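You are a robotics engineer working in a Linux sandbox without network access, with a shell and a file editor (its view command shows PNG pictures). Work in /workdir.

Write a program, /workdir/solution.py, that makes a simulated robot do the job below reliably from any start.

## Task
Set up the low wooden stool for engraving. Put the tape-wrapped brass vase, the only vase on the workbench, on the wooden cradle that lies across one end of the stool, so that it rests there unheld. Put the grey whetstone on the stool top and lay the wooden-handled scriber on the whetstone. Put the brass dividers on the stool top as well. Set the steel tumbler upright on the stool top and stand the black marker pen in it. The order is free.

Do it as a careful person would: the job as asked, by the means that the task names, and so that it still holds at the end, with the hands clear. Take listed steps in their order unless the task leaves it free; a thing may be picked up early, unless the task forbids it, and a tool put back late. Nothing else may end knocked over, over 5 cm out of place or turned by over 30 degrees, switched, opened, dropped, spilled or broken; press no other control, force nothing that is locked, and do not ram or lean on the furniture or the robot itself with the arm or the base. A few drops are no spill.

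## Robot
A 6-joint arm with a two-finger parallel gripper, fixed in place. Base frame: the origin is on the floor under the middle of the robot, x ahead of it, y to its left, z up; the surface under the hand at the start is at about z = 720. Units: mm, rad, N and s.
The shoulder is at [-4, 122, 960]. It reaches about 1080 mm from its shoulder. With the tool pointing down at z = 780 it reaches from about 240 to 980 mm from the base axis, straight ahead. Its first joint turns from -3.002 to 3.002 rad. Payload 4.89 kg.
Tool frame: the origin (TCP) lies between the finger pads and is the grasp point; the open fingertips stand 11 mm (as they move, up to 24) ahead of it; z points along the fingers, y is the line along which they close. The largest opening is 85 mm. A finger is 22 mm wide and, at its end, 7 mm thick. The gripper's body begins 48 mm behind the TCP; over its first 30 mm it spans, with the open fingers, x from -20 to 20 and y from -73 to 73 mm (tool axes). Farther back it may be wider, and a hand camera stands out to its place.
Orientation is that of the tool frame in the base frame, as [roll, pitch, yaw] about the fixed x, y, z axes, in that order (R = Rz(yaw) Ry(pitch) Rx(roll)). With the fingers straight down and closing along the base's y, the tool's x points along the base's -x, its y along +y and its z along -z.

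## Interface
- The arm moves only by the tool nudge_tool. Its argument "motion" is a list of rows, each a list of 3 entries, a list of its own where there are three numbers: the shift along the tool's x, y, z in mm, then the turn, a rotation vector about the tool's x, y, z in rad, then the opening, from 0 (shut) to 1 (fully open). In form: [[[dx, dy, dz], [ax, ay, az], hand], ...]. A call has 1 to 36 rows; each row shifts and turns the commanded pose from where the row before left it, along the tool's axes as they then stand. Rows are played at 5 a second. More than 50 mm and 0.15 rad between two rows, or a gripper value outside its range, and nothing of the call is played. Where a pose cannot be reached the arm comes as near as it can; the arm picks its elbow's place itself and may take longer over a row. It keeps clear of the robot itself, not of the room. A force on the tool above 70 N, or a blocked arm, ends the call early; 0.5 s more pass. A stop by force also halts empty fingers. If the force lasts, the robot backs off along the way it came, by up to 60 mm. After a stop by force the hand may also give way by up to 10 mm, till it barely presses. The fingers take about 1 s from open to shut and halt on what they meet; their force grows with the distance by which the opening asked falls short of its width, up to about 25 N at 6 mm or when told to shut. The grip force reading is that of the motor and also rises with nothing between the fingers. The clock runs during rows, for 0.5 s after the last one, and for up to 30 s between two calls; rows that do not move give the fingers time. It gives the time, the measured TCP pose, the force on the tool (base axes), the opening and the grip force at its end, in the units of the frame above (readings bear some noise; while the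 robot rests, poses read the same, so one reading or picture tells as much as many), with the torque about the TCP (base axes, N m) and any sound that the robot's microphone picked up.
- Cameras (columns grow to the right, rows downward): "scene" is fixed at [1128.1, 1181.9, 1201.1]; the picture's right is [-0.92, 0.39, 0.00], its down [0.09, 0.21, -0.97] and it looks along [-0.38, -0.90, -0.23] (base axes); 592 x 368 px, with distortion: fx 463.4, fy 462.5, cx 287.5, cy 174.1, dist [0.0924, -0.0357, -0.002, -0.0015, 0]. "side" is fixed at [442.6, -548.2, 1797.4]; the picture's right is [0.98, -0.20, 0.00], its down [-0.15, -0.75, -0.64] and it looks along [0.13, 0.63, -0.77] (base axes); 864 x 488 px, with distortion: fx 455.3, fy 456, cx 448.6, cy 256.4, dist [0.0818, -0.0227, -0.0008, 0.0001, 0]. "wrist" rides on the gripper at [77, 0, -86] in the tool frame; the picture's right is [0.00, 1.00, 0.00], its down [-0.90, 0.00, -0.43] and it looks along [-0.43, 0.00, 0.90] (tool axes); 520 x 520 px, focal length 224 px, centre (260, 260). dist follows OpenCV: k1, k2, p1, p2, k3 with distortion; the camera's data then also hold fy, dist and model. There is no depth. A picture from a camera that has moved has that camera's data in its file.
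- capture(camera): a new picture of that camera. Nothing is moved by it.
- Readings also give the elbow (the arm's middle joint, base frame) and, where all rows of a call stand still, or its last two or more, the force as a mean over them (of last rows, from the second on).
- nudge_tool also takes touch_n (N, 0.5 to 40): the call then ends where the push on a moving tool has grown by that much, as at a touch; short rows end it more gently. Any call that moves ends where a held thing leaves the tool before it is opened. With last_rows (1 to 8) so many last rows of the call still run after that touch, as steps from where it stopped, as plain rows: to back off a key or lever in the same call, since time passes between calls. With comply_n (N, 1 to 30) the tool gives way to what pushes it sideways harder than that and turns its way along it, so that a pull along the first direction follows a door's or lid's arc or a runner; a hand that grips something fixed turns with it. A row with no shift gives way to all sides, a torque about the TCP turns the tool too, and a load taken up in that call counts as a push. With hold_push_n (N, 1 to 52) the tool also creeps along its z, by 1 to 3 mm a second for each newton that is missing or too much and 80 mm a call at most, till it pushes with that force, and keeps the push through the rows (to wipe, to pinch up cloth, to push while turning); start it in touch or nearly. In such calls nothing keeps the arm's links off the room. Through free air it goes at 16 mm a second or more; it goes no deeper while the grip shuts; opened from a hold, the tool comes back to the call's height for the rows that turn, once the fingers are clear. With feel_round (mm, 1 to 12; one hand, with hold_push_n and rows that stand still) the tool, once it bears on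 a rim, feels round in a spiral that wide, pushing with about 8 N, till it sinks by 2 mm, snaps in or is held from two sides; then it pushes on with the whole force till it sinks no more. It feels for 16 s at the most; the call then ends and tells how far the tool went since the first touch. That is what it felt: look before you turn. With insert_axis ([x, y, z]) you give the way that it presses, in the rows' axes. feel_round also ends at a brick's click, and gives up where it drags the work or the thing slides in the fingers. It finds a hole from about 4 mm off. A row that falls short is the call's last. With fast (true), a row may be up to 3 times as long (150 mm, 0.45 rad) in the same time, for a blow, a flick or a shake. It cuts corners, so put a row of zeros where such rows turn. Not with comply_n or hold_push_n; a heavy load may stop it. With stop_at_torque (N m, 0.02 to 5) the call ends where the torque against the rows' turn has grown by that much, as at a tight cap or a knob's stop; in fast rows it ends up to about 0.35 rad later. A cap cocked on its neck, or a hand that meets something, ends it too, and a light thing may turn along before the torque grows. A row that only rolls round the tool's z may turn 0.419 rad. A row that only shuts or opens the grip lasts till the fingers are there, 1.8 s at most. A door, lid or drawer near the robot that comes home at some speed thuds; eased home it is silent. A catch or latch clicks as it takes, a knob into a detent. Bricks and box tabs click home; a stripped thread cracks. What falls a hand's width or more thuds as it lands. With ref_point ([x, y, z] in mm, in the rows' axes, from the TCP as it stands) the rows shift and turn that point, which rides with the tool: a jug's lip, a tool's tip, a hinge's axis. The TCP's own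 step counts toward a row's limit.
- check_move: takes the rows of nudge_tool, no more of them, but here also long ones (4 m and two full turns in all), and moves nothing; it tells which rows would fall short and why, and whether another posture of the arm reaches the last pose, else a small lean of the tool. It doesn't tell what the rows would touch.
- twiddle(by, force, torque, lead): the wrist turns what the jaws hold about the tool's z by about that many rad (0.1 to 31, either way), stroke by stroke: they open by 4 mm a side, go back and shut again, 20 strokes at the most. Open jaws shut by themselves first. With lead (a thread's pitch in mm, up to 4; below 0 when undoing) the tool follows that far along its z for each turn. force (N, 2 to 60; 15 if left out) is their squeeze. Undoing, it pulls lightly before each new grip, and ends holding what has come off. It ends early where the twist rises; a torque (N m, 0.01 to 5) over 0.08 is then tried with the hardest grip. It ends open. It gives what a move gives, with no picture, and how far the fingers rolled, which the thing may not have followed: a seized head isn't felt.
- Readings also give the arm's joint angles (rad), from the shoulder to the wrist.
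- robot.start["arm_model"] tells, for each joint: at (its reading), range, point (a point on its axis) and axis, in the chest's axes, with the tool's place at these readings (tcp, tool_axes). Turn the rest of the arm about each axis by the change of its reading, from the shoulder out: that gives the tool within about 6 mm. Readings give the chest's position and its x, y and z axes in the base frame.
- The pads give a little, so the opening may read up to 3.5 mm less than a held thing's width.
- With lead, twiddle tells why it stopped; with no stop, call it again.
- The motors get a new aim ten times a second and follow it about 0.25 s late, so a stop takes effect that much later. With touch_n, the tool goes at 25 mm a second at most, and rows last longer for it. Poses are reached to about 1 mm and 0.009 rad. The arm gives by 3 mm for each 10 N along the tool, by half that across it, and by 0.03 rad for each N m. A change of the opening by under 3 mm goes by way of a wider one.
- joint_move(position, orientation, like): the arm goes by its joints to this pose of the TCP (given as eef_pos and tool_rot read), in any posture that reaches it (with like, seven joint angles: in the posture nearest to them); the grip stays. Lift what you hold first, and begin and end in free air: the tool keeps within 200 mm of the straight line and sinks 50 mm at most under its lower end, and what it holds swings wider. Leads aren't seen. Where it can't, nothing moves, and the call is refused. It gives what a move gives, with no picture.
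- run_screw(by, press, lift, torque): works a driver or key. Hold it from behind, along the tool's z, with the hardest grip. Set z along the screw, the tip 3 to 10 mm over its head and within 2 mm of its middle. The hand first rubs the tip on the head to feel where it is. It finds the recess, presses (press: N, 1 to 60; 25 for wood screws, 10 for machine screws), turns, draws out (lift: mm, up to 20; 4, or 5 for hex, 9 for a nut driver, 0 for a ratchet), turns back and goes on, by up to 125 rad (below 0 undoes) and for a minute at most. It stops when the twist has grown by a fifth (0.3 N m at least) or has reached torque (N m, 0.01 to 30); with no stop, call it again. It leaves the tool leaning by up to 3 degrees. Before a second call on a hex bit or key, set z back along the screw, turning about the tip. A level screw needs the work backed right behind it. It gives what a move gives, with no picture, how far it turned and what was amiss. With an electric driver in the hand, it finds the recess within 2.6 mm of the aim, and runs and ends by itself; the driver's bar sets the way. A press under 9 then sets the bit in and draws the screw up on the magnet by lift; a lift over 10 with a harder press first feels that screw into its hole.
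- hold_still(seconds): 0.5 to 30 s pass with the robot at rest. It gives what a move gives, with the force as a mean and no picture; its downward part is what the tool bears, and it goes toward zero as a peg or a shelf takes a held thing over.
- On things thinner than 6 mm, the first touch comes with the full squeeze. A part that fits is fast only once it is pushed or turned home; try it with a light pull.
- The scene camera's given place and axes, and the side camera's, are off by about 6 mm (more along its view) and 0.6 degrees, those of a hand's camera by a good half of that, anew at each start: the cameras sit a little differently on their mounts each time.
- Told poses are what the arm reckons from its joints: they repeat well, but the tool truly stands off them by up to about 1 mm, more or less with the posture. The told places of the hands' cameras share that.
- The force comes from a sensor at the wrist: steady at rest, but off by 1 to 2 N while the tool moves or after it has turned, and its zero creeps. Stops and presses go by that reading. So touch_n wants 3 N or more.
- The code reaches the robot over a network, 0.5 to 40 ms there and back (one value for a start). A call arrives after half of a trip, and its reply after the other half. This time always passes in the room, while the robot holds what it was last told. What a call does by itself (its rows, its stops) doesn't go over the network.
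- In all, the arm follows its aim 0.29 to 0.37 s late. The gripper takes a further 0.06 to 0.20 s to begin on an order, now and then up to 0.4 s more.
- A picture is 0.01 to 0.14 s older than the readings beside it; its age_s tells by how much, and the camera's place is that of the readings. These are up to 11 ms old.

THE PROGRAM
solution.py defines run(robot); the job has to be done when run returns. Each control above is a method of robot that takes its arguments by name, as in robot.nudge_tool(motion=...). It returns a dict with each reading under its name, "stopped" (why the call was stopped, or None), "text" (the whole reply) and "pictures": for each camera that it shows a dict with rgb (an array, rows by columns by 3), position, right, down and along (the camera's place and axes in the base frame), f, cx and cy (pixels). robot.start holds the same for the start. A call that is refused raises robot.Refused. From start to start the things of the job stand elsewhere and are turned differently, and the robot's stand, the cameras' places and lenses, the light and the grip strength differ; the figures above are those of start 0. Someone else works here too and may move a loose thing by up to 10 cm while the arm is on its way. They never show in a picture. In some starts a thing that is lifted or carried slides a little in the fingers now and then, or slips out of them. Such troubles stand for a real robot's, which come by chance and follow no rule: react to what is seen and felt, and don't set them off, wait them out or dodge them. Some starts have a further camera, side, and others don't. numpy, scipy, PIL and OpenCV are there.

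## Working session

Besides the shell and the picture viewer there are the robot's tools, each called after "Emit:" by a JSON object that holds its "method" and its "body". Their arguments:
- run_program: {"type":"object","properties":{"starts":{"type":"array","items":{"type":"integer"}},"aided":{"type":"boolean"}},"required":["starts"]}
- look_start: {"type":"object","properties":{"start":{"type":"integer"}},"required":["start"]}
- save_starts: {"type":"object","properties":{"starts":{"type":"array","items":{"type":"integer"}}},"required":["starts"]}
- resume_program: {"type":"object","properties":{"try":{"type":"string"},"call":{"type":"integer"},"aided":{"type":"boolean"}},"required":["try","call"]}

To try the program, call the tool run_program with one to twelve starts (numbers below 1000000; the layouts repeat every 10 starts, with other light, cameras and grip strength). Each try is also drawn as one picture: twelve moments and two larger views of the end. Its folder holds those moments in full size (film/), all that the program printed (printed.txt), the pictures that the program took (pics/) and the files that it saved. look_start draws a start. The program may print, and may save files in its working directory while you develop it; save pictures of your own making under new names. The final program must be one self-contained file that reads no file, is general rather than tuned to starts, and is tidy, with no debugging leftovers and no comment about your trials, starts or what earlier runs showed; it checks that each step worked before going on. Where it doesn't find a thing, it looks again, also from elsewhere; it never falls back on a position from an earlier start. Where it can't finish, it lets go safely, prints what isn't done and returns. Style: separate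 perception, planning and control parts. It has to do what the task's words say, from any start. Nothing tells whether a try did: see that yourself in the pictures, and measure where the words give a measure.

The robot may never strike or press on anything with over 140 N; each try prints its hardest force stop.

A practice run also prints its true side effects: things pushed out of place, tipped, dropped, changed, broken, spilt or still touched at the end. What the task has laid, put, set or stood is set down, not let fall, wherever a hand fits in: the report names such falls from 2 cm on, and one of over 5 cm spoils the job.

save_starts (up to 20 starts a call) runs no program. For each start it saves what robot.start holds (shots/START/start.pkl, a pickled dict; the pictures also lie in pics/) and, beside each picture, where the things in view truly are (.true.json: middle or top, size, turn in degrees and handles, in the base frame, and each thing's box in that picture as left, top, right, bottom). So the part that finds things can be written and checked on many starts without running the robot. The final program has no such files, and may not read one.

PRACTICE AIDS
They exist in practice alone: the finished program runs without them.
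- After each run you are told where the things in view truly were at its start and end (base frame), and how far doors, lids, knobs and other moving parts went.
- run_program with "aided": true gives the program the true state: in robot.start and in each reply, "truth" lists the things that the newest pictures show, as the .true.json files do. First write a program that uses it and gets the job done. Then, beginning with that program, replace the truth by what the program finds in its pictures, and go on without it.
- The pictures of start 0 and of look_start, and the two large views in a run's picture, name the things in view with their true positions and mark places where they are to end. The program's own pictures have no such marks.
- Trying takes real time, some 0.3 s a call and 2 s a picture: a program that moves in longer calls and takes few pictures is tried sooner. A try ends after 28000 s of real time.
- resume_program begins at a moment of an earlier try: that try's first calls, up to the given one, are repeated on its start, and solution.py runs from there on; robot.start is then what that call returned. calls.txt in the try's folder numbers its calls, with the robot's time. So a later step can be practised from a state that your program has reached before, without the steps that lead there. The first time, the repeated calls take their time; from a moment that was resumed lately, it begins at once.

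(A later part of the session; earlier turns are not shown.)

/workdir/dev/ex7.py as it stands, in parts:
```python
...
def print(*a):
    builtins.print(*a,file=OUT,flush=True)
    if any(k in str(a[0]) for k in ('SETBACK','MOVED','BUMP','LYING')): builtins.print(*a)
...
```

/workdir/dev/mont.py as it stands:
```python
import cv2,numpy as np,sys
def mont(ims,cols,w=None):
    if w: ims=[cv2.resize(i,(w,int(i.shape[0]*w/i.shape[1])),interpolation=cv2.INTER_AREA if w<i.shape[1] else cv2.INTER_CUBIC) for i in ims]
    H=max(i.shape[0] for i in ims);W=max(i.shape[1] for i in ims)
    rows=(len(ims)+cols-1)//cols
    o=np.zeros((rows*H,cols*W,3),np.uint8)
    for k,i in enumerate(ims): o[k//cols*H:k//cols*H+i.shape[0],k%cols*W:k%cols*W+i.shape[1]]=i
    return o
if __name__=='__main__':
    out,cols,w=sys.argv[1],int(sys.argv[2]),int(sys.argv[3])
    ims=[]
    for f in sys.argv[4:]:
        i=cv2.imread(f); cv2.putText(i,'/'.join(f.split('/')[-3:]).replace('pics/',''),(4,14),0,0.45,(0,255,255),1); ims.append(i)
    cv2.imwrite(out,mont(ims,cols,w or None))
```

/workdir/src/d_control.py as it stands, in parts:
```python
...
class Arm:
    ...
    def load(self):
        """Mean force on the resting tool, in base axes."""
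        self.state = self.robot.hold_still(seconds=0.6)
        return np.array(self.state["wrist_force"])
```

Emit:
{"method": "run_program", "body": {"starts": [3,15,6,8], "aided": true}}

```text
start 3: the program ran to its end; ended at 283 s after 168 calls; force stops 0; side effects: none; picture: runs/015_start3/film.png
truly, at the start (base frame, mm): tape-wrapped brass vase middle [346.0, -24.0, 856.0], turned -97.0 degrees; wooden vase cradle middle [949.0, 207.0, 994.0], turned 90.0 degrees; whetstone middle [264.0, 512.0, 732.0], turned -140.0 degrees; stool top top [710.0, 196.0, 975.0], turned 90.0 degrees; engraving scriber middle [803.0, 262.0, 980.0], turned -170.0 degrees; brass dividers middle [237.0, 221.0, 724.0], turned -78.0 degrees; steel tumbler middle [664.0, 624.0, 781.0], turned -161.0 degrees; marker pen middle [369.0, 473.0, 728.0], turned -180.0 degrees
truly, at the end (base frame, mm): tape-wrapped brass vase middle [931.0, 207.0, 1149.0], turned 122.0 degrees; wooden vase cradle middle [949.0, 207.0, 994.0], turned 90.0 degrees; whetstone middle [641.0, 246.0, 987.0], turned 89.0 degrees; stool top top [710.0, 196.0, 975.0], turned 90.0 degrees; engraving scriber middle [639.0, 246.0, 1005.0], turned 179.0 degrees; brass dividers middle [695.0, 124.0, 979.0], turned 0.0 degrees; steel tumbler middle [765.0, 211.0, 1036.0], turned -180.0 degrees; marker pen middle [774.0, 208.0, 1025.0], turned -24.0 degrees; marker cap middle [787.0, 206.0, 1062.0], turned -24.0 degrees; grey cord middle [890.0, 108.0, 993.0]; low work stool middle [780.0, 196.0, 853.0], turned 90.0 degrees; dividers leg middle [661.0, 120.0, 979.0], turned to 0.0 degrees (shut 0.0, open 70.0); sliding cradle bar middle [978.0, 205.0, 994.0], slid to 0.0 (shut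 0.0, open 35.0); neck end cradle nut middle [998.0, 296.0, 994.0], turned to 0.0 degrees (shut 0.0, open 10080.0)
truly, parts that move: sliding cradle bar slides from 0 (shut) to 35 (open) mm: -0 at the start, -0 to -0 on the way, 0 at the end; neck end cradle nut turns from 0 (shut) to 10080 (open) degrees: 0 at the start, 0 to 0 on the way, 0 at the end; dividers leg turns from 0 (shut) to 70 (open) degrees: 0 at the start, 0 to 0 on the way, 0 at the end; cycle key turns from -40 (shut) to 40 (open) degrees: 0 at the start, 0 to 0 on the way, 0 at the end

start 15: the program ran to its end; ended at 256 s after 163 calls; force stops 0; side effects: tumbler tipped; picture: runs/015_start15/film.png
truly, at the start (base frame, mm): tape-wrapped brass vase middle [270.0, 268.0, 856.0], turned 148.0 degrees; wooden vase cradle middle [949.0, 207.0, 994.0], turned 90.0 degrees; whetstone middle [384.0, 594.0, 732.0], turned -95.0 degrees; stool top top [710.0, 196.0, 975.0], turned 90.0 degrees; engraving scriber middle [803.0, 262.0, 980.0], turned -170.0 degrees; brass dividers middle [394.0, 281.0, 724.0], turned 87.0 degrees; steel tumbler middle [596.0, 648.0, 781.0], turned 0.0 degrees; marker pen middle [369.0, 473.0, 728.0], turned 180.0 degrees
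truly, at the end (base frame, mm): tape-wrapped brass vase middle [928.0, 203.0, 1149.0], turned 58.0 degrees; wooden vase cradle middle [949.0, 207.0, 994.0], turned 90.0 degrees; whetstone middle [641.0, 246.0, 987.0], turned -90.0 degrees; stool top top [710.0, 196.0, 975.0], turned 90.0 degrees; engraving scriber middle [640.0, 246.0, 1005.0], turned 180.0 degrees; brass dividers middle [694.0, 124.0, 979.0], turned 0.0 degrees; steel tumbler middle [575.0, 592.0, 757.0], turned 110.0 degrees; marker pen middle [369.0, 473.0, 728.0], turned 180.0 degrees; white wrapper strip middle [827.0, 529.0, 720.0], its own corners [[847.0, 531.0, 720.0], [845.0, 538.0, 720.0], [807.0, 527.0, 720.0], [808.0, 520.0, 720.0]], 100% lying open; black rag middle [946.0, 582.0, 724.0], its own corners [[1002.0, 556.0, 721.0], [966.0, 643.0, 722.0], [913.0, 632.0, 721.0], [913.0, 515.0, 725.0]], 100% lying open; marker cap middle [369.0, 434.0, 728.0], turned 180.0 degrees; low work stool middle [780.0, 196.0, 853.0], turned 90.0 degrees
truly, parts that move: dividers leg turns from 0 (shut) to 70 (open) degrees: 0 at the start, 0 to 0 on the way, -0 at the end; foot end cradle nut turns from 0 (shut) to 10080 (open) degrees: 0 at the start, 0 to 0 on the way, -0 at the end; sliding cradle bar slides from 0 (shut) to 35 (open) mm: -0 at the start, -0 to -0 on the way, 0 at the end; neck end cradle nut turns from 0 (shut) to 10080 (open) degrees: 0 at the start, 0 to 0 on the way, 0 at the end
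   MOVED tumbler [596. 648. 720.] [606. 742. 720.] tool [524.6 606.  787.7]
SETBACK a move was stopped: stopped in row 13: the held thing left the tool; the commanded pose is now the measured one ng left the tool; the commanded pose is now the measured one
LYING
LYING

start 6: the program ran to its end; ended at 279 s after 166 calls; force stops 0; side effects: none; picture: runs/015_start6/film.png
truly, at the start (base frame, mm): tape-wrapped brass vase middle [438.0, -137.0, 856.0], turned 174.0 degrees; wooden vase cradle middle [999.0, -142.0, 994.0], turned 90.0 degrees; whetstone middle [442.0, -5.0, 732.0], turned -41.0 degrees; stool top top [760.0, -154.0, 975.0], turned 90.0 degrees; engraving scriber middle [853.0, -88.0, 980.0], turned -170.0 degrees; brass dividers middle [416.0, -349.0, 724.0], turned -76.0 degrees; steel tumbler middle [674.0, 450.0, 781.0], turned 94.0 degrees; marker pen middle [419.0, 123.0, 728.0], turned -180.0 degrees
truly, at the end (base frame, mm): tape-wrapped brass vase middle [981.0, -144.0, 1149.0], turned 63.0 degrees; wooden vase cradle middle [999.0, -142.0, 994.0], turned 90.0 degrees; whetstone middle [691.0, -104.0, 987.0], turned -90.0 degrees; stool top top [760.0, -154.0, 975.0], turned 90.0 degrees; engraving scriber middle [689.0, -104.0, 1005.0], turned -180.0 degrees; brass dividers middle [746.0, -226.0, 979.0], turned 0.0 degrees; steel tumbler middle [815.0, -138.0, 1036.0], turned 56.0 degrees; marker pen middle [825.0, -142.0, 1025.0], turned -43.0 degrees; marker cap middle [835.0, -148.0, 1062.0], turned -43.0 degrees; dividers leg middle [712.0, -230.0, 979.0], turned to 0.0 degrees (shut 0.0, open 70.0); grey cord middle [941.0, -241.0, 993.0]; low work stool middle [831.0, -154.0, 853.0], turned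 90.0 degrees; sliding cradle bar middle [1028.0, -144.0, 994.0], slid to 0.1 (shut 0.0, open 35.0); neck end cradle nut middle [1048.0, -54.0, 994.0], turned to 0.0 degrees (shut 0.0, open 10080.0)
truly, parts that move: dividers leg turns from 0 (shut) to 70 (open) degrees: 0 at the start, 0 to 0 on the way, 0 at the end; sliding cradle bar slides from 0 (shut) to 35 (open) mm: -0 at the start, -0 to 0.1 on the way, 0.1 at the end; neck end cradle nut turns from 0 (shut) to 10080 (open) degrees: 0 at the start, 0 to 0 on the way, 0 at the end; kitchen scale tare button slides from 0 (shut) to 2 (open) mm: -0 at the start, -0 to -0 on the way, -0 at the end

start 8: the program ran to its end; ended at 392 s after 249 calls; force stops 0; side effects: tumbler tipped; picture: runs/015_start8/film.png
truly, at the start (base frame, mm): tape-wrapped brass vase middle [452.0, 11.0, 856.0], turned 45.0 degrees; wooden vase cradle middle [999.0, 258.0, 994.0], turned 90.0 degrees; whetstone middle [380.0, 261.0, 732.0], turned -166.0 degrees; stool top top [760.0, 246.0, 975.0], turned 90.0 degrees; engraving scriber middle [853.0, 312.0, 980.0], turned -170.0 degrees; brass dividers middle [269.0, 222.0, 724.0], turned 115.0 degrees; steel tumbler middle [455.0, 687.0, 781.0], turned 38.0 degrees; marker pen middle [419.0, 523.0, 728.0], turned -180.0 degrees
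truly, at the end (base frame, mm): tape-wrapped brass vase middle [452.0, 11.0, 856.0], turned 45.0 degrees; wooden vase cradle middle [999.0, 258.0, 994.0], turned 90.0 degrees; whetstone middle [691.0, 295.0, 987.0], turned -90.0 degrees; stool top top [760.0, 246.0, 975.0], turned 90.0 degrees; engraving scriber middle [689.0, 295.0, 1005.0], turned 180.0 degrees; brass dividers middle [747.0, 174.0, 979.0], turned 180.0 degrees; steel tumbler middle [519.0, 778.0, 757.0], turned 22.0 degrees; marker pen middle [419.0, 523.0, 728.0], turned -180.0 degrees; marker cap middle [419.0, 484.0, 728.0], turned 180.0 degrees; white wrapper strip middle [877.0, 579.0, 720.0], its own corners [[897.0, 581.0, 720.0], [895.0, 588.0, 720.0], [856.0, 577.0, 720.0], [858.0, 570.0, 720.0]], 100% lying open
truly, parts that move: dividers leg turns from 0 (shut) to 70 (open) degrees: 0 at the start, 0 to 0.2 on the way, -0 at the end; sliding cradle bar slides from 0 (shut) to 35 (open) mm: -0 at the start, -0 to -0 on the way, 0 at the end
SETBACK a move was stopped: stopped in row 19: the arm was blocked (hand on something outside); the commanded pose is now the measured one mething outside); the commanded pose is now the measured one
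SETBACK a move was stopped: stopped in row 19: the arm was blocked (hand on something outside); the commanded pose is now the measured one mething outside); the commanded pose is now the measured one
SETBACK a move was stopped: stopped in row 26: the held thing left the tool; the commanded pose is now the measured one ng left the tool; the commanded pose is now the measured one
SETBACK a move was stopped: stopped in row 7: the held thing left the tool; the commanded pose is now the measured one ng left the tool; the commanded pose is now the measured one
SETBACK a move was stopped: stopped in row 12: the held thing left the tool; the commanded pose is now the measured one ng left the tool; the commanded pose is now the measured one
LYING
LYING
```

```bash
cd /workdir; cat runs/015_start8/out.txt | cut -c1-200 | head -60; echo; sed -n '/- tumbler/,$p' runs/015_start15/out.txt | cut -c1-200;  sed -n '/- tumbler/,$p' runs/015_start8/out.txt | cut -c1-200; sed -n '/- pen/,$p' runs/015_start3/out.txt | cut -c1-200
```

```text
----- vase
 grasp vase 0 [-1. -0. -0.] [-0.2  1.   1.5  0.9  1.8  0. ] 0.6
SETBACK a move was stopped: stopped in row 19: the arm was blocked (hand on something outside); the commanded pose is now the measured one mething outside); the commanded pose is now the measured one
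  at 43.4 [526.6, 10.6, 822.4] F [0.9, -0.5, -0.4] w 66.4 0.1 stopped in row 19: the arm was blocked (hand on something ou
      vase after [452.0, 11.0, 856.0] 45.0 0 in hand 
no clear way for the arm
 grasp vase 0 [-1. -0. -0.] [-0.2  1.   1.5  0.9  1.8  0. ] 0.5
SETBACK a move was stopped: stopped in row 19: the arm was blocked (hand on something outside); the commanded pose is now the measured one mething outside); the commanded pose is now the measured one
  at 79.4 [527.4, 10.4, 822.2] F [0.7, -0.2, -0.6] w 66.4 0.1 stopped in row 19: the arm was blocked (hand on something ou
      vase after [452.0, 11.0, 856.0] 45.0 0 in hand 
no clear way for the arm
----- whetstone
 grasp whetstone 0.0 [ 0.  0. -1.] [0.4 0.4 2.4 2.8 1.6 1.7] 0.8
  shut 120.9 [379.7, 261.1, 745.6] F [-0.2, -0.3, 0.8] w 51.9 25.7 
      whetstone shut [380.0, 261.0, 732.0] -166.0 0 in hand [-0.1  0.3 13.6]
  up 122.8 [379.1, 261.0, 795.3] F [-0.3, 0.0, -2.4] w 51.9 25.5 
      whetstone up [379.0, 261.0, 782.0] -166.0 0 in hand [ 0.1 -0.1 13.3]
SETBACK a move was stopped: stopped in row 26: the held thing left the tool; the commanded pose is now the measured one ng left the tool; the commanded pose is now the measured one
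  at 128.8 [613.4, 293.9, 1053.9] F [-0.3, 0.1, 0.0] w 0.0 16.4 stopped in row 26: the held thing left the tool; the command
      whetstone after [546.0, 289.0, 737.0] -126.0 0 in hand 
 grasp whetstone 11.200000000000001 [ 0.5  0.  -0.9] [0.5 0.6 2.1 2.9 2.  1.1] 4.8
  shut 177.2 [538.4, 294.5, 752.9] F [-0.2, 0.1, -0.3] w 51.9 24.9 
      whetstone shut [546.0, 289.0, 738.0] -126.0 0 in hand [-1.4  0.  17.6]
  up 179.1 [538.5, 294.6, 803.0] F [-0.4, 0.1, -3.9] w 51.9 25.4 
      whetstone up [546.0, 289.0, 787.0] -126.0 0 in hand [-0.9 -0.1 18.5]
  over 191.8 [681.8, 296.6, 1048.7] F [-0.1, 0.3, -3.5] w 51.9 26.0 
      whetstone over [691.0, 297.0, 1033.0] -90.0 0 in hand [-0.7  0.5 18.2]
  touch 196.4 [681.5, 295.2, 1002.9] F [-0.1, 0.4, -2.2] w 51.9 25.0 stopped in row 13: the force on the tool changed by as much 
   planned [ 681.6  296.  1003.4]
      whetstone down [691.0, 295.0, 987.0] -90.0 0 in hand [-1.  -0.2 18.5]
  open 198.2 [681.5, 295.2, 1002.9] F [0.3, 0.3, -0.1] w 67.6 0.1 
      whetstone after [691.0, 295.0, 987.0] -90.0 0 in hand 
      whetstone after [691.0, 295.0, 987.0] -90.0 0 in hand 
----- scriber
 grasp scriber 6.0 [-0.3  0.  -1. ] [0.2 0.8 0.9 2.  1.6 0. ] 0.1
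  touch 211.1 [862.7, 313.6, 999.2] F [0.3, -0.2, 0.9] w 38.3 0.1 stopped in row 13: the force on the tool changed by as much 
   planned [ 862.6  313.7 1002. ]
  shut 214.3 [862.6, 313.6, 1001.3] F [-0.2, -0.3, 0.1] w 11.9 25.8 
      scriber shut [853.0, 312.0, 980.0] -170.0 2 in hand [14.9  0.1 18.1]
  up 216.3 [862.7, 313.9, 1051.4] F [0.1, -0.5, -0.9] w 11.9 25.6 
      scriber up [853.0, 312.0, 1030.0] -170.0 2 in hand [15.1 -0.2 18.1]
  over 218.9 [698.1, 295.0, 1070.2] F [0.2, -0.4, -0.3] w 11.9 25.7 
      scriber over [688.0, 295.0, 1049.0] -180.0 2 in hand [15.4 -0.  17.8]
  touch 223.5 [699.2, 294.5, 1026.5] F [0.0, 0.0, 0.9] w 11.9 25.9 stopped in row 13: the force on the tool changed by as much 
   planned [ 698.7  294.9 1025.8]
      scriber down [689.0, 295.0, 1005.0] 180.0 2 in hand [15.4  0.3 18.2]
  open 225.2 [699.2, 294.5, 1026.5] F [-0.2, 0.3, 0.3] w 26.7 0.1 
      scriber after [689.0, 295.0, 1005.0] 180.0 2 in hand 
      scriber after [689.0, 295.0, 1005.0] 180.0 2 in hand 
----- dividers
 grasp dividers 6.0 [-0.3  0.  -1. ] [0.5 0.3 2.7 2.9 1.8 1.7] 1.1
  touch 242.4 [275.2, 207.5, 743.0] F [-0.9, -0.4, 0.3] w 50.5 0.0 stopped in row 12: the force on the tool changed by as much 
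   planned [275.7 207.7 747. ]
  shut 245.6 [275.2, 208.4, 747.0] F [-0.8, -0.8, 0.0] w 17.7 26.1 
      dividers shut [269.0, 221.0, 724.0] 116.0 0 in hand [19.5 -0.2 18.6]
SETBACK a move was stopped: stopped in row 7: the held thing left the tool; the commanded pose is now the measured one ng left the tool; the commanded pose is now the measured one
  at 247.8 [275.0, 208.4, 795.6] F [-0.4, -0.7, -0.4] w 0.0 21.0 stopped in row 7: the held thing left the tool; the commande
      dividers after [269.0, 223.0, 724.0] 114.0 0 in hand 
 grasp dividers 6.0 [-0.3  0.  -1. ] [0.5 0.3 2.7 2.9 1.8 1.7] 0.9
  touch 289.5 [275.4, 208.9, 742.9] F [0.5, -0.2, 1.1] w 50.5 0.5 stopped in row 12: the force on the tool changed by as much 

----- tumbler
 grasp tumbler 0 [ 0.8  0.5 -0.3] [ 0.8  1.   1.3  0.5 -1.8  0.1] 1.0
  cross 1.8 [ 0.  0.  0.  0. -0.  0.] 84.7
   MOVED tumbler [596. 648. 720.] [606. 742. 720.] tool [524.6 606.  787.7]
 grasp tumbler 0 [ 0.6  0.7 -0.3] [ 0.8  1.1  1.1  0.3 -1.5 -0. ] 0.9
  shut 202.7 [606.5, 743.5, 761.4] F [0.3, 0.6, 0.0] w 66.6 28.3 
      tumbler shut [606.0, 742.0, 781.0] -1.0 0 in hand [18.6  0.6 -6.5]
  up 204.7 [606.1, 743.1, 810.9] F [0.3, 0.2, -1.6] w 66.6 28.5 
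      tumbler up [605.0, 742.0, 831.0] -1.0 0 in hand [19.  -0.1 -6.7]
SETBACK a move was stopped: stopped in row 13: the held thing left the tool; the commanded pose is now the measured one ng left the tool; the commanded pose is now the measured one
  at 208.1 [738.2, 548.5, 947.4] F [0.8, 0.6, 0.4] w 0.0 18.3 stopped in row 13: the held thing left the tool; the command
      tumbler after [575.0, 592.0, 757.0] 110.0 86 in hand 
  cross 1.7 [-0. -0.  0. -0. -0. -0.] 85.3
LYING
----- pen
LYING
----- tumbler
 grasp tumbler 0 [ 0.6  0.7 -0.3] [ 0.9  0.9  1.6  0.6 -1.6  0. ] 1.3
  cross 1.8 [-0.  0.  0.  0.  0.  0.] 85.3
  shut 338.2 [456.4, 689.7, 761.4] F [0.2, 0.2, -0.4] w 68.4 25.8 
      tumbler shut [455.0, 688.0, 781.0] 38.0 0 in hand [18.4  0.  -7.2]
  up 340.1 [456.0, 689.6, 811.3] F [1.2, 0.2, -1.2] w 68.4 25.4 
      tumbler up [455.0, 688.0, 831.0] 38.0 0 in hand [18.5  0.3 -6.9]
SETBACK a move was stopped: stopped in row 12: the held thing left the tool; the commanded pose is now the measured one ng left the tool; the commanded pose is now the measured one
  at 343.3 [515.1, 658.1, 924.9] F [0.0, 0.5, -0.3] w 0.0 15.9 stopped in row 12: the held thing left the tool; the command
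      tumbler after [519.0, 778.0, 757.0] 22.0 86 in hand 
  cross 1.8 [-0. -0.  0. -0. -0.  0.] 84.7
LYING
----- pen
LYING
----- pen
 grasp pen 0.0 [-0.7  0.  -0.7] [0.3 0.7 2.4 3.5 0.8 2. ] 0.7
  touch 249.6 [368.9, 414.8, 743.6] F [-0.1, 0.3, 0.4] w 42.4 0.1 stopped in row 12: the force on the tool changed by as much 
   planned [369.  414.6 746.2]
  shut 252.8 [369.2, 412.9, 745.7] F [0.5, 0.0, -0.5] w 17.6 29.1 
      pen shut [369.0, 473.0, 728.0] 180.0 90 in hand [30.3 -0.5 54.8]
  up 254.7 [368.9, 413.2, 796.1] F [-0.5, 0.0, -0.8] w 17.6 28.6 
      pen up [369.0, 473.0, 778.0] 180.0 89 in hand [29.8 -0.1 54.9]
  over 264.8 [759.6, 209.6, 1228.5] F [3.4, -3.7, 0.1] w 17.6 28.6 
      pen over [768.0, 210.0, 1166.0] -23.0 9 in hand [30.4 -0.2 55.2]
  touch 272.9 [758.4, 210.4, 1089.0] F [-0.1, -0.5, 0.6] w 17.6 29.0 stopped in row 24: the force on the tool changed by as much 
   planned [ 759.4  210.2 1093.5]
      pen down [766.0, 211.0, 1026.0] -23.0 9 in hand [31.1  0.5 55.3]
  open 275.0 [758.4, 210.4, 1089.3] F [-0.1, -0.5, 1.0] w 32.4 0.0 
      pen after [774.0, 208.0, 1025.0] -24.0 19 in hand 
      pen after [774.0, 208.0, 1025.0] -24.0 19 in hand 
```

View /workdir/runs/015_start3/film.png

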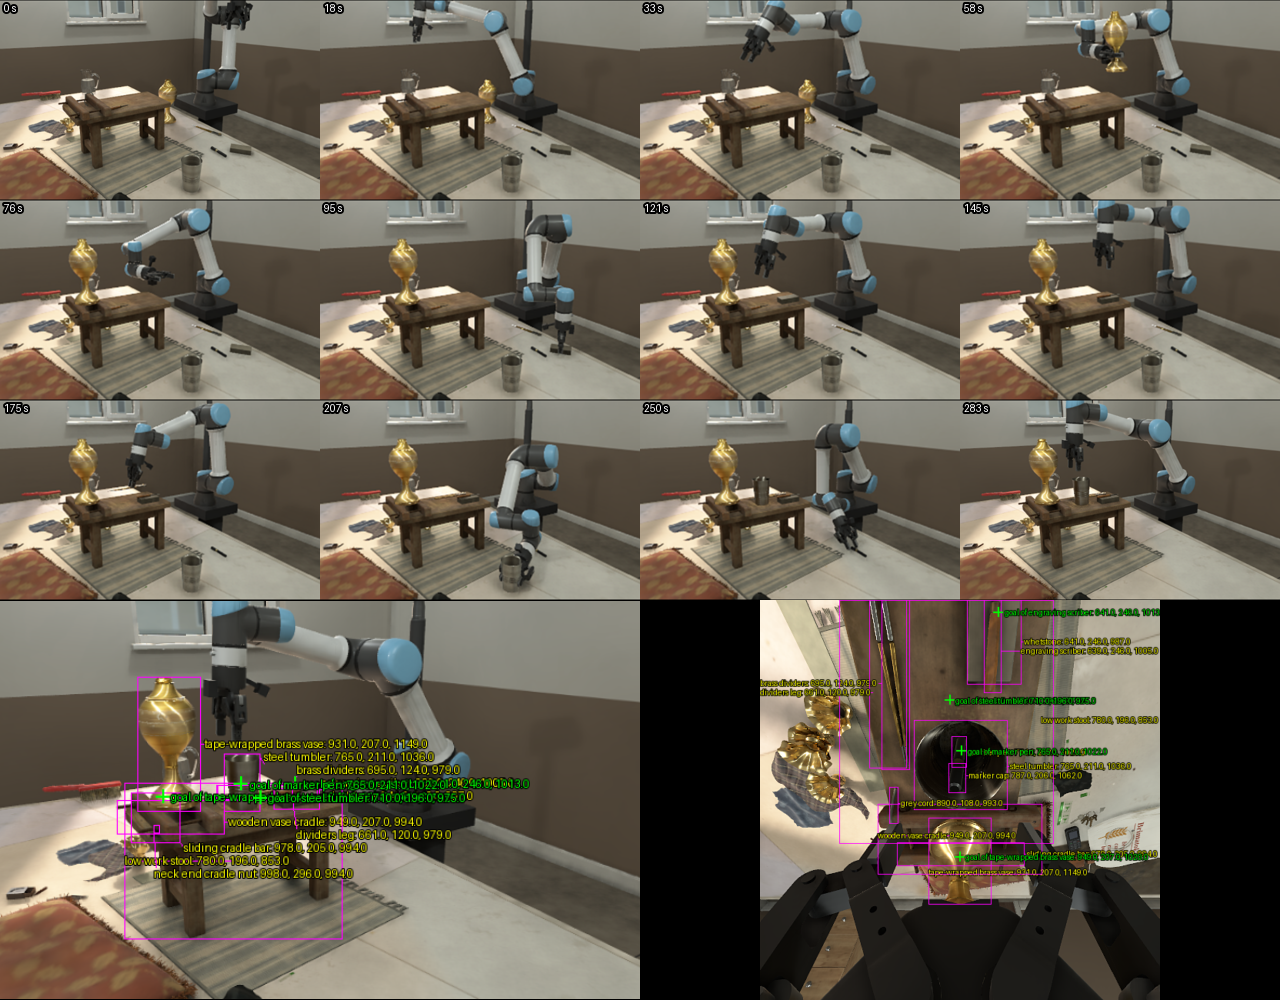

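```bash
cd /workdir; python3 - <<'E'
import pickle,sys
sys.path.insert(0,'dev')
import cv2,numpy as np
from mont import mont
L=pickle.load(open('runs/015_start8/log.pkl','rb'))
print([ (i,d['cam'],d['tag']) for i,d in enumerate(L)][:24])
ims=[d['rgb'][...,::-1].copy() for d in L if d['cam']!='wrist' and d['tag'].startswith('vase')][:1]
ims=[cv2.resize(ims[0],None,fx=1.5,fy=1.5)]
sv=[d['rgb'][:420,:,::-1].copy() for d in L if d['tag'].startswith('survey')]
a=mont(sv[3:9],3)
b=np.zeros((ims[0].shape[0],a.shape[1],3),np.uint8);b[:,:ims[0].shape[1]]=ims[0]
cv2.imwrite('tmp/a.png',np.vstack([a,b]))
E
```

```text
[(0, 'scene', 'start'), (1, 'wrist', 'start'), (2, 'side', 'start'), (3, 'wrist', 'survey 0'), (4, 'wrist', 'survey 1'), (5, 'wrist', 'survey 2'), (6, 'wrist', 'survey 3'), (7, 'wrist', 'survey 4'), (8, 'wrist', 'survey 5'), (9, 'wrist', 'survey 6'), (10, 'wrist', 'survey 7'), (11, 'wrist', 'survey 8'), (12, 'wrist', 'survey 9'), (13, 'wrist', 'survey 10'), (14, 'wrist', 'stool view'), (15, 'wrist', 'cradle view'), (16, 'wrist', 'vase view'), (17, 'side', 'vase after'), (18, 'wrist', 'vase resurvey'), (19, 'wrist', 'vase resurvey'), (20, 'wrist', 'vase resurvey'), (21, 'wrist', 'vase resurvey'), (22, 'wrist', 'vase resurvey'), (23, 'wrist', 'vase resurvey')]
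```

View /workdir/tmp/a.png

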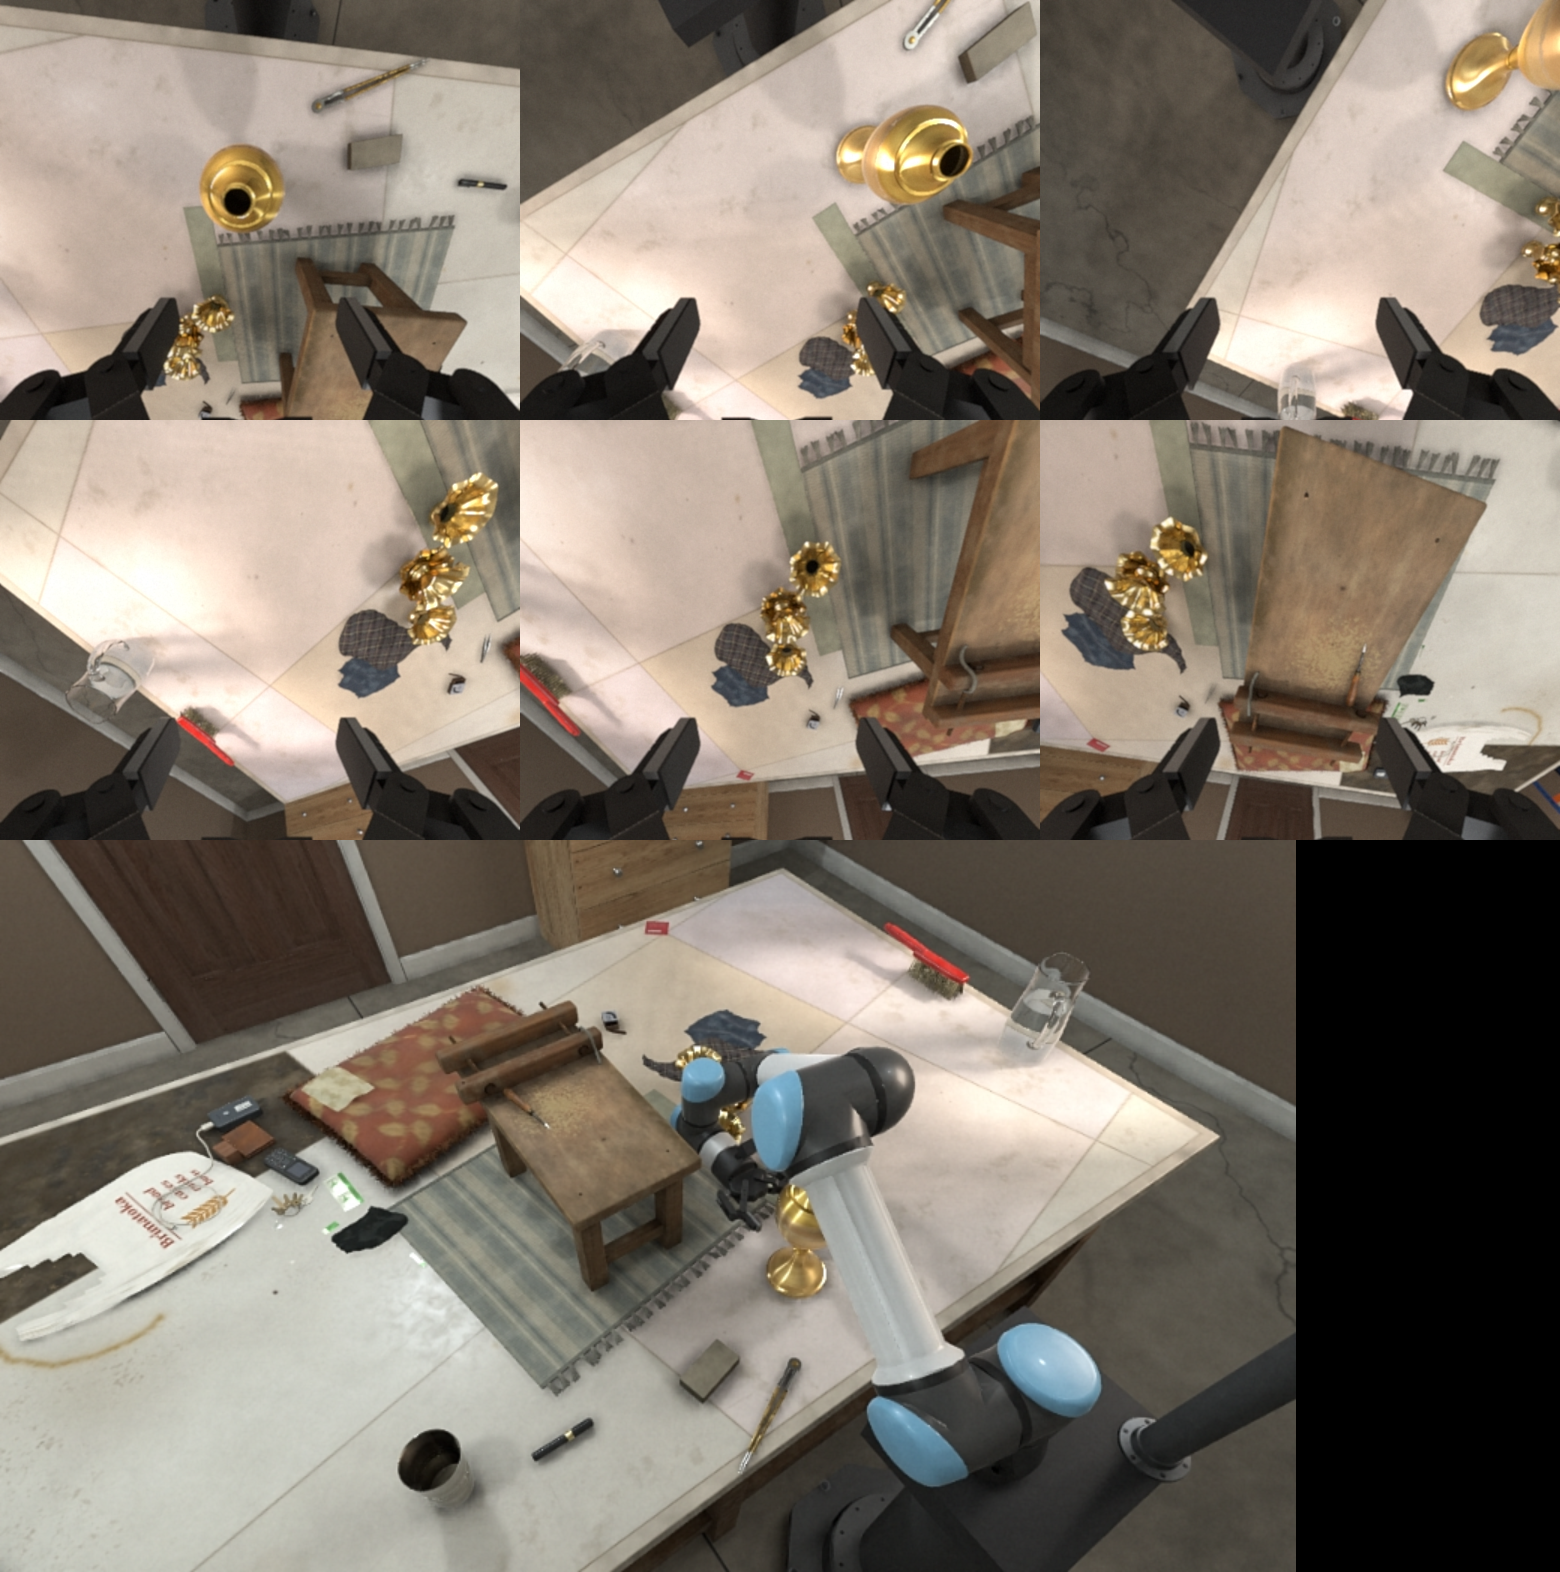

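Emit:
{"method": "run_program", "body": {"starts": [10,12,14,9], "aided": true}}

```text
start 10: the program ran to its end; ended at 314 s after 196 calls; force stops 0; side effects: none; picture: runs/016_start10/film.png
truly, at the start (base frame, mm): tape-wrapped brass vase middle [374.0, -169.0, 856.0], turned -136.0 degrees; wooden vase cradle middle [999.0, 158.0, 994.0], turned 90.0 degrees; whetstone middle [404.0, 274.0, 732.0], turned 59.0 degrees; stool top top [760.0, 146.0, 975.0], turned 90.0 degrees; engraving scriber middle [853.0, 212.0, 980.0], turned -170.0 degrees; brass dividers middle [401.0, 105.0, 724.0], turned -16.0 degrees; steel tumbler middle [772.0, 630.0, 781.0], turned -57.0 degrees; marker pen middle [419.0, 423.0, 728.0], turned -180.0 degrees
truly, at the end (base frame, mm): tape-wrapped brass vase middle [979.0, 157.0, 1149.0], turned 95.0 degrees; wooden vase cradle middle [999.0, 158.0, 994.0], turned 90.0 degrees; whetstone middle [691.0, 197.0, 987.0], turned 90.0 degrees; stool top top [760.0, 146.0, 975.0], turned 90.0 degrees; engraving scriber middle [691.0, 198.0, 1005.0], turned -180.0 degrees; brass dividers middle [746.0, 75.0, 979.0], turned 1.0 degrees; steel tumbler middle [802.0, 132.0, 1036.0], turned -78.0 degrees; marker pen middle [812.0, 129.0, 1025.0], turned -25.0 degrees; marker cap middle [824.0, 126.0, 1062.0], turned -25.0 degrees; dividers leg middle [712.0, 70.0, 979.0], turned to 0.0 degrees (shut 0.0, open 70.0); grey cord middle [940.0, 59.0, 993.0]; low work stool middle [830.0, 146.0, 853.0], turned 90.0 degrees; sliding cradle bar middle [1027.0, 156.0, 994.0], slid to 0.0 (shut 0.0, open 35.0); foot end cradle nut middle [1047.0, 63.0, 994.0], turned to 0.0 degrees (shut 0.0, open 10080.0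); neck end cradle nut middle [1047.0, 246.0, 994.0], turned to 0.0 degrees (shut 0.0, open 10080.0)
truly, parts that move: dividers leg turns from 0 (shut) to 70 (open) degrees: 0 at the start, 0 to 0 on the way, 0 at the end; foot end cradle nut turns from 0 (shut) to 10080 (open) degrees: 0 at the start, 0 to 0 on the way, 0 at the end; sliding cradle bar slides from 0 (shut) to 35 (open) mm: -0 at the start, -0 to -0 on the way, 0 at the end; neck end cradle nut turns from 0 (shut) to 10080 (open) degrees: 0 at the start, 0 to 0 on the way, 0 at the end; tiny key turns from -40 (shut) to 40 (open) degrees: -0 at the start, -0 to -0 on the way, -0 at the end; cycle key turns from -40 (shut) to 40 (open) degrees: 0 at the start, 0 to 0 on the way, 0 at the end
SETBACK a move was stopped: stopped in row 6: the held thing left the tool; the commanded pose is now the measured one ng left the tool; the commanded pose is now the measured one
   MOVED tumbler [813. 161. 975.] [802. 132. 975.] tool [463.4 454.3 868.3]

start 12: the program ran to its end; ended at 274 s after 167 calls; force stops 0; side effects: none; picture: runs/016_start12/film.png
truly, at the start (base frame, mm): tape-wrapped brass vase middle [377.0, 13.0, 856.0], turned 61.0 degrees; wooden vase cradle middle [807.0, 606.0, 994.0], turned 135.0 degrees; whetstone middle [110.0, 445.0, 732.0], turned 95.0 degrees; stool top top [646.0, 428.0, 975.0], turned 135.0 degrees; engraving scriber middle [666.0, 541.0, 980.0], turned -125.0 degrees; brass dividers middle [413.0, 232.0, 726.0], turned 100.0 degrees; steel tumbler middle [80.0, 709.0, 781.0], turned 118.0 degrees; marker pen middle [209.0, 383.0, 728.0], turned -135.0 degrees
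truly, at the end (base frame, mm): tape-wrapped brass vase middle [792.0, 591.0, 1149.0], turned -73.0 degrees; wooden vase cradle middle [807.0, 606.0, 994.0], turned 135.0 degrees; whetstone middle [561.0, 414.0, 987.0], turned 135.0 degrees; stool top top [646.0, 428.0, 975.0], turned 135.0 degrees; engraving scriber middle [559.0, 413.0, 1005.0], turned -135.0 degrees; brass dividers middle [687.0, 367.0, 979.0], turned 44.0 degrees; steel tumbler middle [674.0, 477.0, 1036.0], turned 65.0 degrees; marker pen middle [681.0, 483.0, 1025.0], turned 15.0 degrees; marker cap middle [692.0, 489.0, 1062.0], turned 15.0 degrees; dividers leg middle [666.0, 340.0, 979.0], turned to 0.0 degrees (shut 0.0, open 70.0); grey cord middle [836.0, 494.0, 993.0]; low work stool middle [696.0, 478.0, 853.0], turned 135.0 degrees; sliding cradle bar middle [829.0, 624.0, 994.0], slid to 0.0 (shut 0.0, open 35.0)
truly, parts that move: dividers leg turns from 0 (shut) to 70 (open) degrees: 0 at the start, 0 to 0 on the way, 0 at the end; sliding cradle bar slides from 0 (shut) to 35 (open) mm: -0 at the start, -0 to -0 on the way, 0 at the end

start 14: the program ran to its end; ended at 279 s after 166 calls; force stops 0; side effects: none; picture: runs/016_start14/film.png
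truly, at the start (base frame, mm): tape-wrapped brass vase middle [459.0, -156.0, 856.0], turned 114.0 degrees; wooden vase cradle middle [999.0, 208.0, 994.0], turned 90.0 degrees; whetstone middle [340.0, 458.0, 732.0], turned 103.0 degrees; stool top top [760.0, 196.0, 975.0], turned 90.0 degrees; engraving scriber middle [853.0, 262.0, 980.0], turned -170.0 degrees; brass dividers middle [366.0, 127.0, 724.0], turned -18.0 degrees; steel tumbler middle [705.0, 586.0, 781.0], turned -157.0 degrees; marker pen middle [419.0, 473.0, 728.0], turned -180.0 degrees
truly, at the end (base frame, mm): tape-wrapped brass vase middle [982.0, 208.0, 1149.0], turned 4.0 degrees; wooden vase cradle middle [999.0, 208.0, 994.0], turned 90.0 degrees; whetstone middle [691.0, 246.0, 987.0], turned 90.0 degrees; stool top top [760.0, 196.0, 975.0], turned 90.0 degrees; engraving scriber middle [689.0, 245.0, 1005.0], turned -180.0 degrees; brass dividers middle [746.0, 124.0, 979.0], turned 0.0 degrees; steel tumbler middle [813.0, 211.0, 1036.0], turned -155.0 degrees; marker pen middle [824.0, 211.0, 1025.0], turned -31.0 degrees; marker cap middle [837.0, 211.0, 1062.0], turned -31.0 degrees; dividers leg middle [712.0, 120.0, 979.0], turned to 0.0 degrees (shut 0.0, open 70.0); grey cord middle [940.0, 109.0, 993.0]; low work stool middle [830.0, 196.0, 853.0], turned 90.0 degrees; sliding cradle bar middle [1027.0, 206.0, 994.0], slid to 0.0 (shut 0.0, open 35.0)
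truly, parts that move: dividers leg turns from 0 (shut) to 70 (open) degrees: 0 at the start, 0 to 0 on the way, 0 at the end; sliding cradle bar slides from 0 (shut) to 35 (open) mm: -0 at the start, -0 to -0 on the way, 0 at the end

start 9: the program ran to its end; ended at 274 s after 167 calls; force stops 0; side effects: none; picture: runs/016_start9/film.png
truly, at the start (base frame, mm): tape-wrapped brass vase middle [344.0, -118.0, 856.0], turned 64.0 degrees; wooden vase cradle middle [949.0, 208.0, 994.0], turned 90.0 degrees; whetstone middle [269.0, 232.0, 732.0], turned 97.0 degrees; stool top top [710.0, 196.0, 975.0], turned 90.0 degrees; engraving scriber middle [803.0, 262.0, 980.0], turned -170.0 degrees; brass dividers middle [233.0, 391.0, 724.0], turned -67.0 degrees; steel tumbler middle [437.0, 792.0, 781.0], turned -123.0 degrees; marker pen middle [369.0, 473.0, 728.0], turned -180.0 degrees
truly, at the end (base frame, mm): tape-wrapped brass vase middle [929.0, 207.0, 1149.0], turned -65.0 degrees; wooden vase cradle middle [949.0, 208.0, 994.0], turned 90.0 degrees; whetstone middle [641.0, 246.0, 987.0], turned 90.0 degrees; stool top top [710.0, 196.0, 975.0], turned 90.0 degrees; engraving scriber middle [639.0, 245.0, 1005.0], turned 180.0 degrees; brass dividers middle [697.0, 124.0, 979.0], turned 179.0 degrees; steel tumbler middle [763.0, 211.0, 1036.0], turned 179.0 degrees; marker pen middle [774.0, 210.0, 1025.0], turned -19.0 degrees; marker cap middle [786.0, 211.0, 1062.0], turned -19.0 degrees; dividers leg middle [732.0, 128.0, 979.0], turned to 0.0 degrees (shut 0.0, open 70.0); grey cord middle [890.0, 109.0, 993.0]; low work stool middle [780.0, 196.0, 853.0], turned 90.0 degrees; sliding cradle bar middle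 [977.0, 206.0, 994.0], slid to 0.0 (shut 0.0, open 35.0); neck end cradle nut middle [997.0, 296.0, 994.0], turned to 0.0 degrees (shut 0.0, open 10080.0); foot end cradle nut middle [997.0, 113.0, 994.0], turned to 0.0 degrees (shut 0.0, open 10080.0)
truly, parts that move: dividers leg turns from 0 (shut) to 70 (open) degrees: 0 at the start, 0 to 0 on the way, 0 at the end; foot end cradle nut turns from 0 (shut) to 10080 (open) degrees: 0 at the start, 0 to 0 on the way, 0 at the end; sliding cradle bar slides from 0 (shut) to 35 (open) mm: -0 at the start, -0 to -0 on the way, 0 at the end; neck end cradle nut turns from 0 (shut) to 10080 (open) degrees: 0 at the start, 0 to 0 on the way, 0 at the end; kitchen scale tare button slides from 0 (shut) to 2 (open) mm: -0 at the start, -0 to -0 on the way, -0 at the end
```

```bash
cd /workdir; sed -n '/- tumbler/,$p' runs/016_start10/out.txt | cut -c1-170; grep -B8 -A3 SETBACK runs/016_start10/out.txt | cut -c1-170; for r in runs/015* runs/016*; do echo $r; grep -A1 -E "^  (shut|up|over|touch)" $r/out.txt | head -12 | grep -v '^--' | cut -c1-120 | grep -E "vase|over|touch" | grep -v "vase down"; done
```

```text
----- tumbler
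 grasp tumbler 0 [ 0.8  0.5 -0.3] [ 0.6  1.2  0.9  0.2 -1.6  0. ] 0.8
  cross 1.7 [-0. -0.  0. -0.  0. -0.] 85.2
  shut 235.5 [773.5, 631.2, 761.8] F [-0.8, -0.3, 0.7] w 67.9 42.1 
      tumbler shut [772.0, 631.0, 781.0] -57.0 0 in hand [18.2 -0.6 -6.3]
  up 237.3 [773.6, 632.1, 811.8] F [-0.4, -0.5, -0.8] w 67.9 41.8 
      tumbler up [772.0, 631.0, 831.0] -57.0 0 in hand [18.   0.1 -6.8]
  over 244.5 [818.1, 161.4, 1073.6] F [0.1, -0.5, 0.0] w 67.9 42.2 
      tumbler over [816.0, 161.0, 1093.0] -77.0 0 in hand [18.2  0.  -7. ]
  touch 251.1 [815.2, 160.5, 1016.6] F [-0.1, -0.1, 0.8] w 67.9 42.5 stopped in row 23: the force on the tool changed by as much 
   planned [ 815.8  160.6 1016.8]
      tumbler down [813.0, 161.0, 1036.0] -77.0 0 in hand [18.2 -0.9 -7.1]
  open 252.7 [815.1, 160.5, 1016.6] F [-0.6, -0.3, 0.4] w 85.2 0.1 
      tumbler after [813.0, 161.0, 1036.0] -77.0 0 in hand 
  cross 1.7 [-0. -0.  0.  0.  0.  0.] 85.2
      tumbler after [813.0, 161.0, 1036.0] -77.0 0 in hand 
----- pen
   MOVED tumbler [813. 161. 975.] [802. 132. 975.] tool [463.4 454.3 868.3]
 grasp pen 0.0 [-0.7  0.  -0.7] [0.2 0.7 2.4 3.2 0.8 1.8] 0.6
  touch 281.4 [418.9, 364.3, 743.5] F [-0.3, 0.0, 1.8] w 42.5 0.5 stopped in row 11: the force on the tool changed by as much 
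   planned [419.  364.6 746.2]
  shut 284.4 [418.7, 363.4, 745.7] F [-0.1, 0.3, 1.3] w 17.5 42.7 
      pen shut [419.0, 423.0, 728.0] 179.0 90 in hand [29.6  0.2 54.6]
  up 286.3 [418.8, 363.1, 796.1] F [-0.3, 0.5, -0.2] w 17.5 42.7 
      pen up [419.0, 423.0, 778.0] 179.0 89 in hand [29.6  0.1 55.1]
  over 296.3 [798.5, 133.8, 1227.8] F [4.1, -2.1, -1.6] w 17.5 42.9 
      pen over [807.0, 135.0, 1166.0] -22.0 9 in hand [29.4  0.8 55. ]
  touch 304.2 [796.3, 131.1, 1088.2] F [-0.2, -0.7, 1.1] w 17.5 43.0 stopped in row 24: the force on the tool changed by as much 
   planned [ 796.4  131.7 1093. ]
      pen down [805.0, 132.0, 1026.0] -23.0 9 in hand [29.6  1.  55.4]
  open 305.9 [796.1, 131.1, 1088.7] F [-0.4, -0.3, 1.3] w 32.4 0.0 
      pen after [812.0, 129.0, 1025.0] -25.0 18 in hand 
      pen after [812.0, 129.0, 1025.0] -25.0 18 in hand 
  open 71.3 [997.8, 167.5, 1091.6] F [-0.4, -0.2, 0.4] w 66.5 0.2 
      vase after [979.0, 157.0, 1149.0] 95.0 0 in hand 
  cross 1.7 [ 0. -0.  0.  0. -0.  0.] 85.2
      vase after [979.0, 157.0, 1149.0] 95.0 0 in hand 
----- whetstone
 grasp whetstone 0.0 [-0.  0. -1.] [0.4 0.4 2.3 2.8 1.6 0.9] 0.7
  shut 96.8 [403.9, 274.1, 744.1] F [0.5, 0.2, -0.8] w 52.1 42.4 
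      whetstone shut [404.0, 274.0, 733.0] 59.0 0 in hand [-0.2 -0.  11.1]
SETBACK a move was stopped: stopped in row 6: the held thing left the tool; the commanded pose is now the measured one ng left the tool; the commanded pose is now the mea
  at 99.2 [404.1, 274.1, 794.1] F [-0.4, 0.0, -0.6] w 0.0 29.6 stopped in row 6: the held thing left the tool; the commande
      whetstone after [405.0, 274.0, 732.0] 59.0 0 in hand 
 grasp whetstone 0.0 [-0.  0. -1.] [0.4 0.4 2.3 2.8 1.6 0.9] 0.8
runs/015_start15
      vase shut [271.0, 268.0, 856.0] 148.0 0 in hand [ 63.2   0.1 -23.9]
      vase up [272.0, 265.0, 901.0] 149.0 2 in hand [ 59.2  -1.  -26.2]
  over 63.5 [946.7, 217.8, 1145.2] F [5.9, 2.9, -5.7] w 26.5 17.5 
      vase over [927.0, 201.0, 1203.0] 58.0 1 in hand [ 57.8   0.2 -25.8]
  touch 69.7 [946.2, 218.7, 1092.2] F [0.1, 0.2, -3.7] w 26.5 17.5 stopped in row 21: the force on the tool changed by a
runs/015_start3
      vase shut [346.0, -24.0, 856.0] -97.0 0 in hand [ 64.    0.7 -23.7]
      vase up [349.0, -24.0, 902.0] -98.0 3 in hand [ 59.9   0.9 -26.3]
  over 62.5 [945.2, 220.9, 1143.7] F [-6.8, 4.1, -7.2] w 28.0 16.9 
      vase over [926.0, 203.0, 1203.0] 122.0 2 in hand [ 59.1   1.1 -26.6]
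  touch 68.5 [946.1, 220.3, 1092.5] F [-0.4, -0.2, -4.1] w 28.0 16.7 stopped in row 20: the force on the tool changed by
runs/015_start6
      vase shut [438.0, -137.0, 856.0] 174.0 0 in hand [ 64.7   0.3 -24.6]
      vase up [439.0, -140.0, 900.0] 174.0 2 in hand [ 58.8   0.5 -26.8]
  over 70.0 [1001.3, -140.9, 1144.5] F [3.5, -6.0, -4.8] w 26.9 14.2 
      vase over [976.0, -145.0, 1203.0] 63.0 1 in hand [ 58.5  -0.4 -25.7]
  touch 75.9 [1002.3, -139.3, 1091.8] F [-0.3, -0.2, -4.5] w 26.9 13.9 stopped in row 20: the force on the tool changed 
runs/015_start8
  over 191.8 [681.8, 296.6, 1048.7] F [-0.1, 0.3, -3.5] w 51.9 26.0 
      whetstone over [691.0, 297.0, 1033.0] -90.0 0 in hand [-0.7  0.5 18.2]
  touch 196.4 [681.5, 295.2, 1002.9] F [-0.1, 0.4, -2.2] w 51.9 25.0 stopped in row 13: the force on the tool changed by
runs/016_start10
      vase shut [375.0, -169.0, 856.0] -136.0 0 in hand [ 63.    0.8 -24.6]
      vase up [378.0, -171.0, 901.0] -136.0 3 in hand [ 59.9   0.2 -26.3]
  over 63.4 [998.0, 169.3, 1146.2] F [-4.4, 5.7, -3.9] w 27.6 30.7 
      vase over [975.0, 156.0, 1206.0] 94.0 2 in hand [ 59.8   0.  -26.6]
  touch 69.6 [997.8, 167.5, 1091.6] F [0.8, 0.6, -2.9] w 27.6 30.9 stopped in row 21: the force on the tool changed by a
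runs/016_start12
      vase shut [377.0, 12.0, 856.0] 61.0 0 in hand [ 64.   -0.4 -23.6]
      vase up [379.0, 12.0, 901.0] 62.0 2 in hand [ 59.   -0.5 -25.5]
  over 63.4 [807.2, 608.6, 1143.8] F [0.0, 0.0, -3.5] w 26.6 17.7 
      vase over [793.0, 587.0, 1201.0] -73.0 2 in hand [ 57.1   0.1 -26. ]
  touch 69.1 [806.7, 610.6, 1092.9] F [-0.2, -0.1, -5.2] w 26.6 17.6 stopped in row 19: the force on the tool changed by
runs/016_start14
      vase shut [459.0, -156.0, 856.0] 114.0 0 in hand [ 64.5  -0.1 -24.6]
      vase up [458.0, -155.0, 901.0] 114.0 0 in hand [ 60.1   0.  -23. ]
  over 64.7 [1000.4, 217.9, 1145.2] F [2.5, 1.3, -6.2] w 28.4 30.4 
      vase over [979.0, 206.0, 1206.0] 4.0 1 in hand [ 60.8  -0.3 -24.5]
  touch 70.7 [999.9, 218.5, 1089.9] F [0.2, -0.3, -4.8] w 28.4 30.9 stopped in row 20: the force on the tool changed by 
runs/016_start9
      vase shut [344.0, -119.0, 856.0] 65.0 0 in hand [ 63.1  -0.5 -23.5]
      vase up [345.0, -119.0, 902.0] 65.0 0 in hand [ 60.9  -0.6 -23.3]
  over 64.4 [947.1, 221.0, 1146.1] F [-0.7, -1.1, -8.9] w 28.4 28.2 
      vase over [927.0, 204.0, 1207.0] -65.0 3 in hand [ 60.9  -0.1 -26.3]
  touch 70.4 [945.5, 220.5, 1090.9] F [0.0, 0.2, -3.5] w 28.4 27.8 stopped in row 20: the force on the tool changed by a
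```

```bash
cd /workdir; python3 - <<'E'
import pickle,sys,glob
sys.path.insert(0,'dev')
import cv2,numpy as np
from mont import mont
R=sorted(glob.glob('runs/012*')+glob.glob('runs/015*')+glob.glob('runs/016*'))
for tag,out in (('tumbler view','a'),('stool view','b')):
  ims=[]
  for r in R:
    L=pickle.load(open(r+'/log.pkl','rb'))
    d=[d for d in L if d['tag']==tag][0]
    im=d['rgb'][:400,:,::-1].copy();cv2.putText(im,r[5:],(4,14),0,.5,(0,255,0));ims.append(im)
  cv2.imwrite(f'tmp/{out}.png',mont(ims,4))
E
```

```text
(no output)
```

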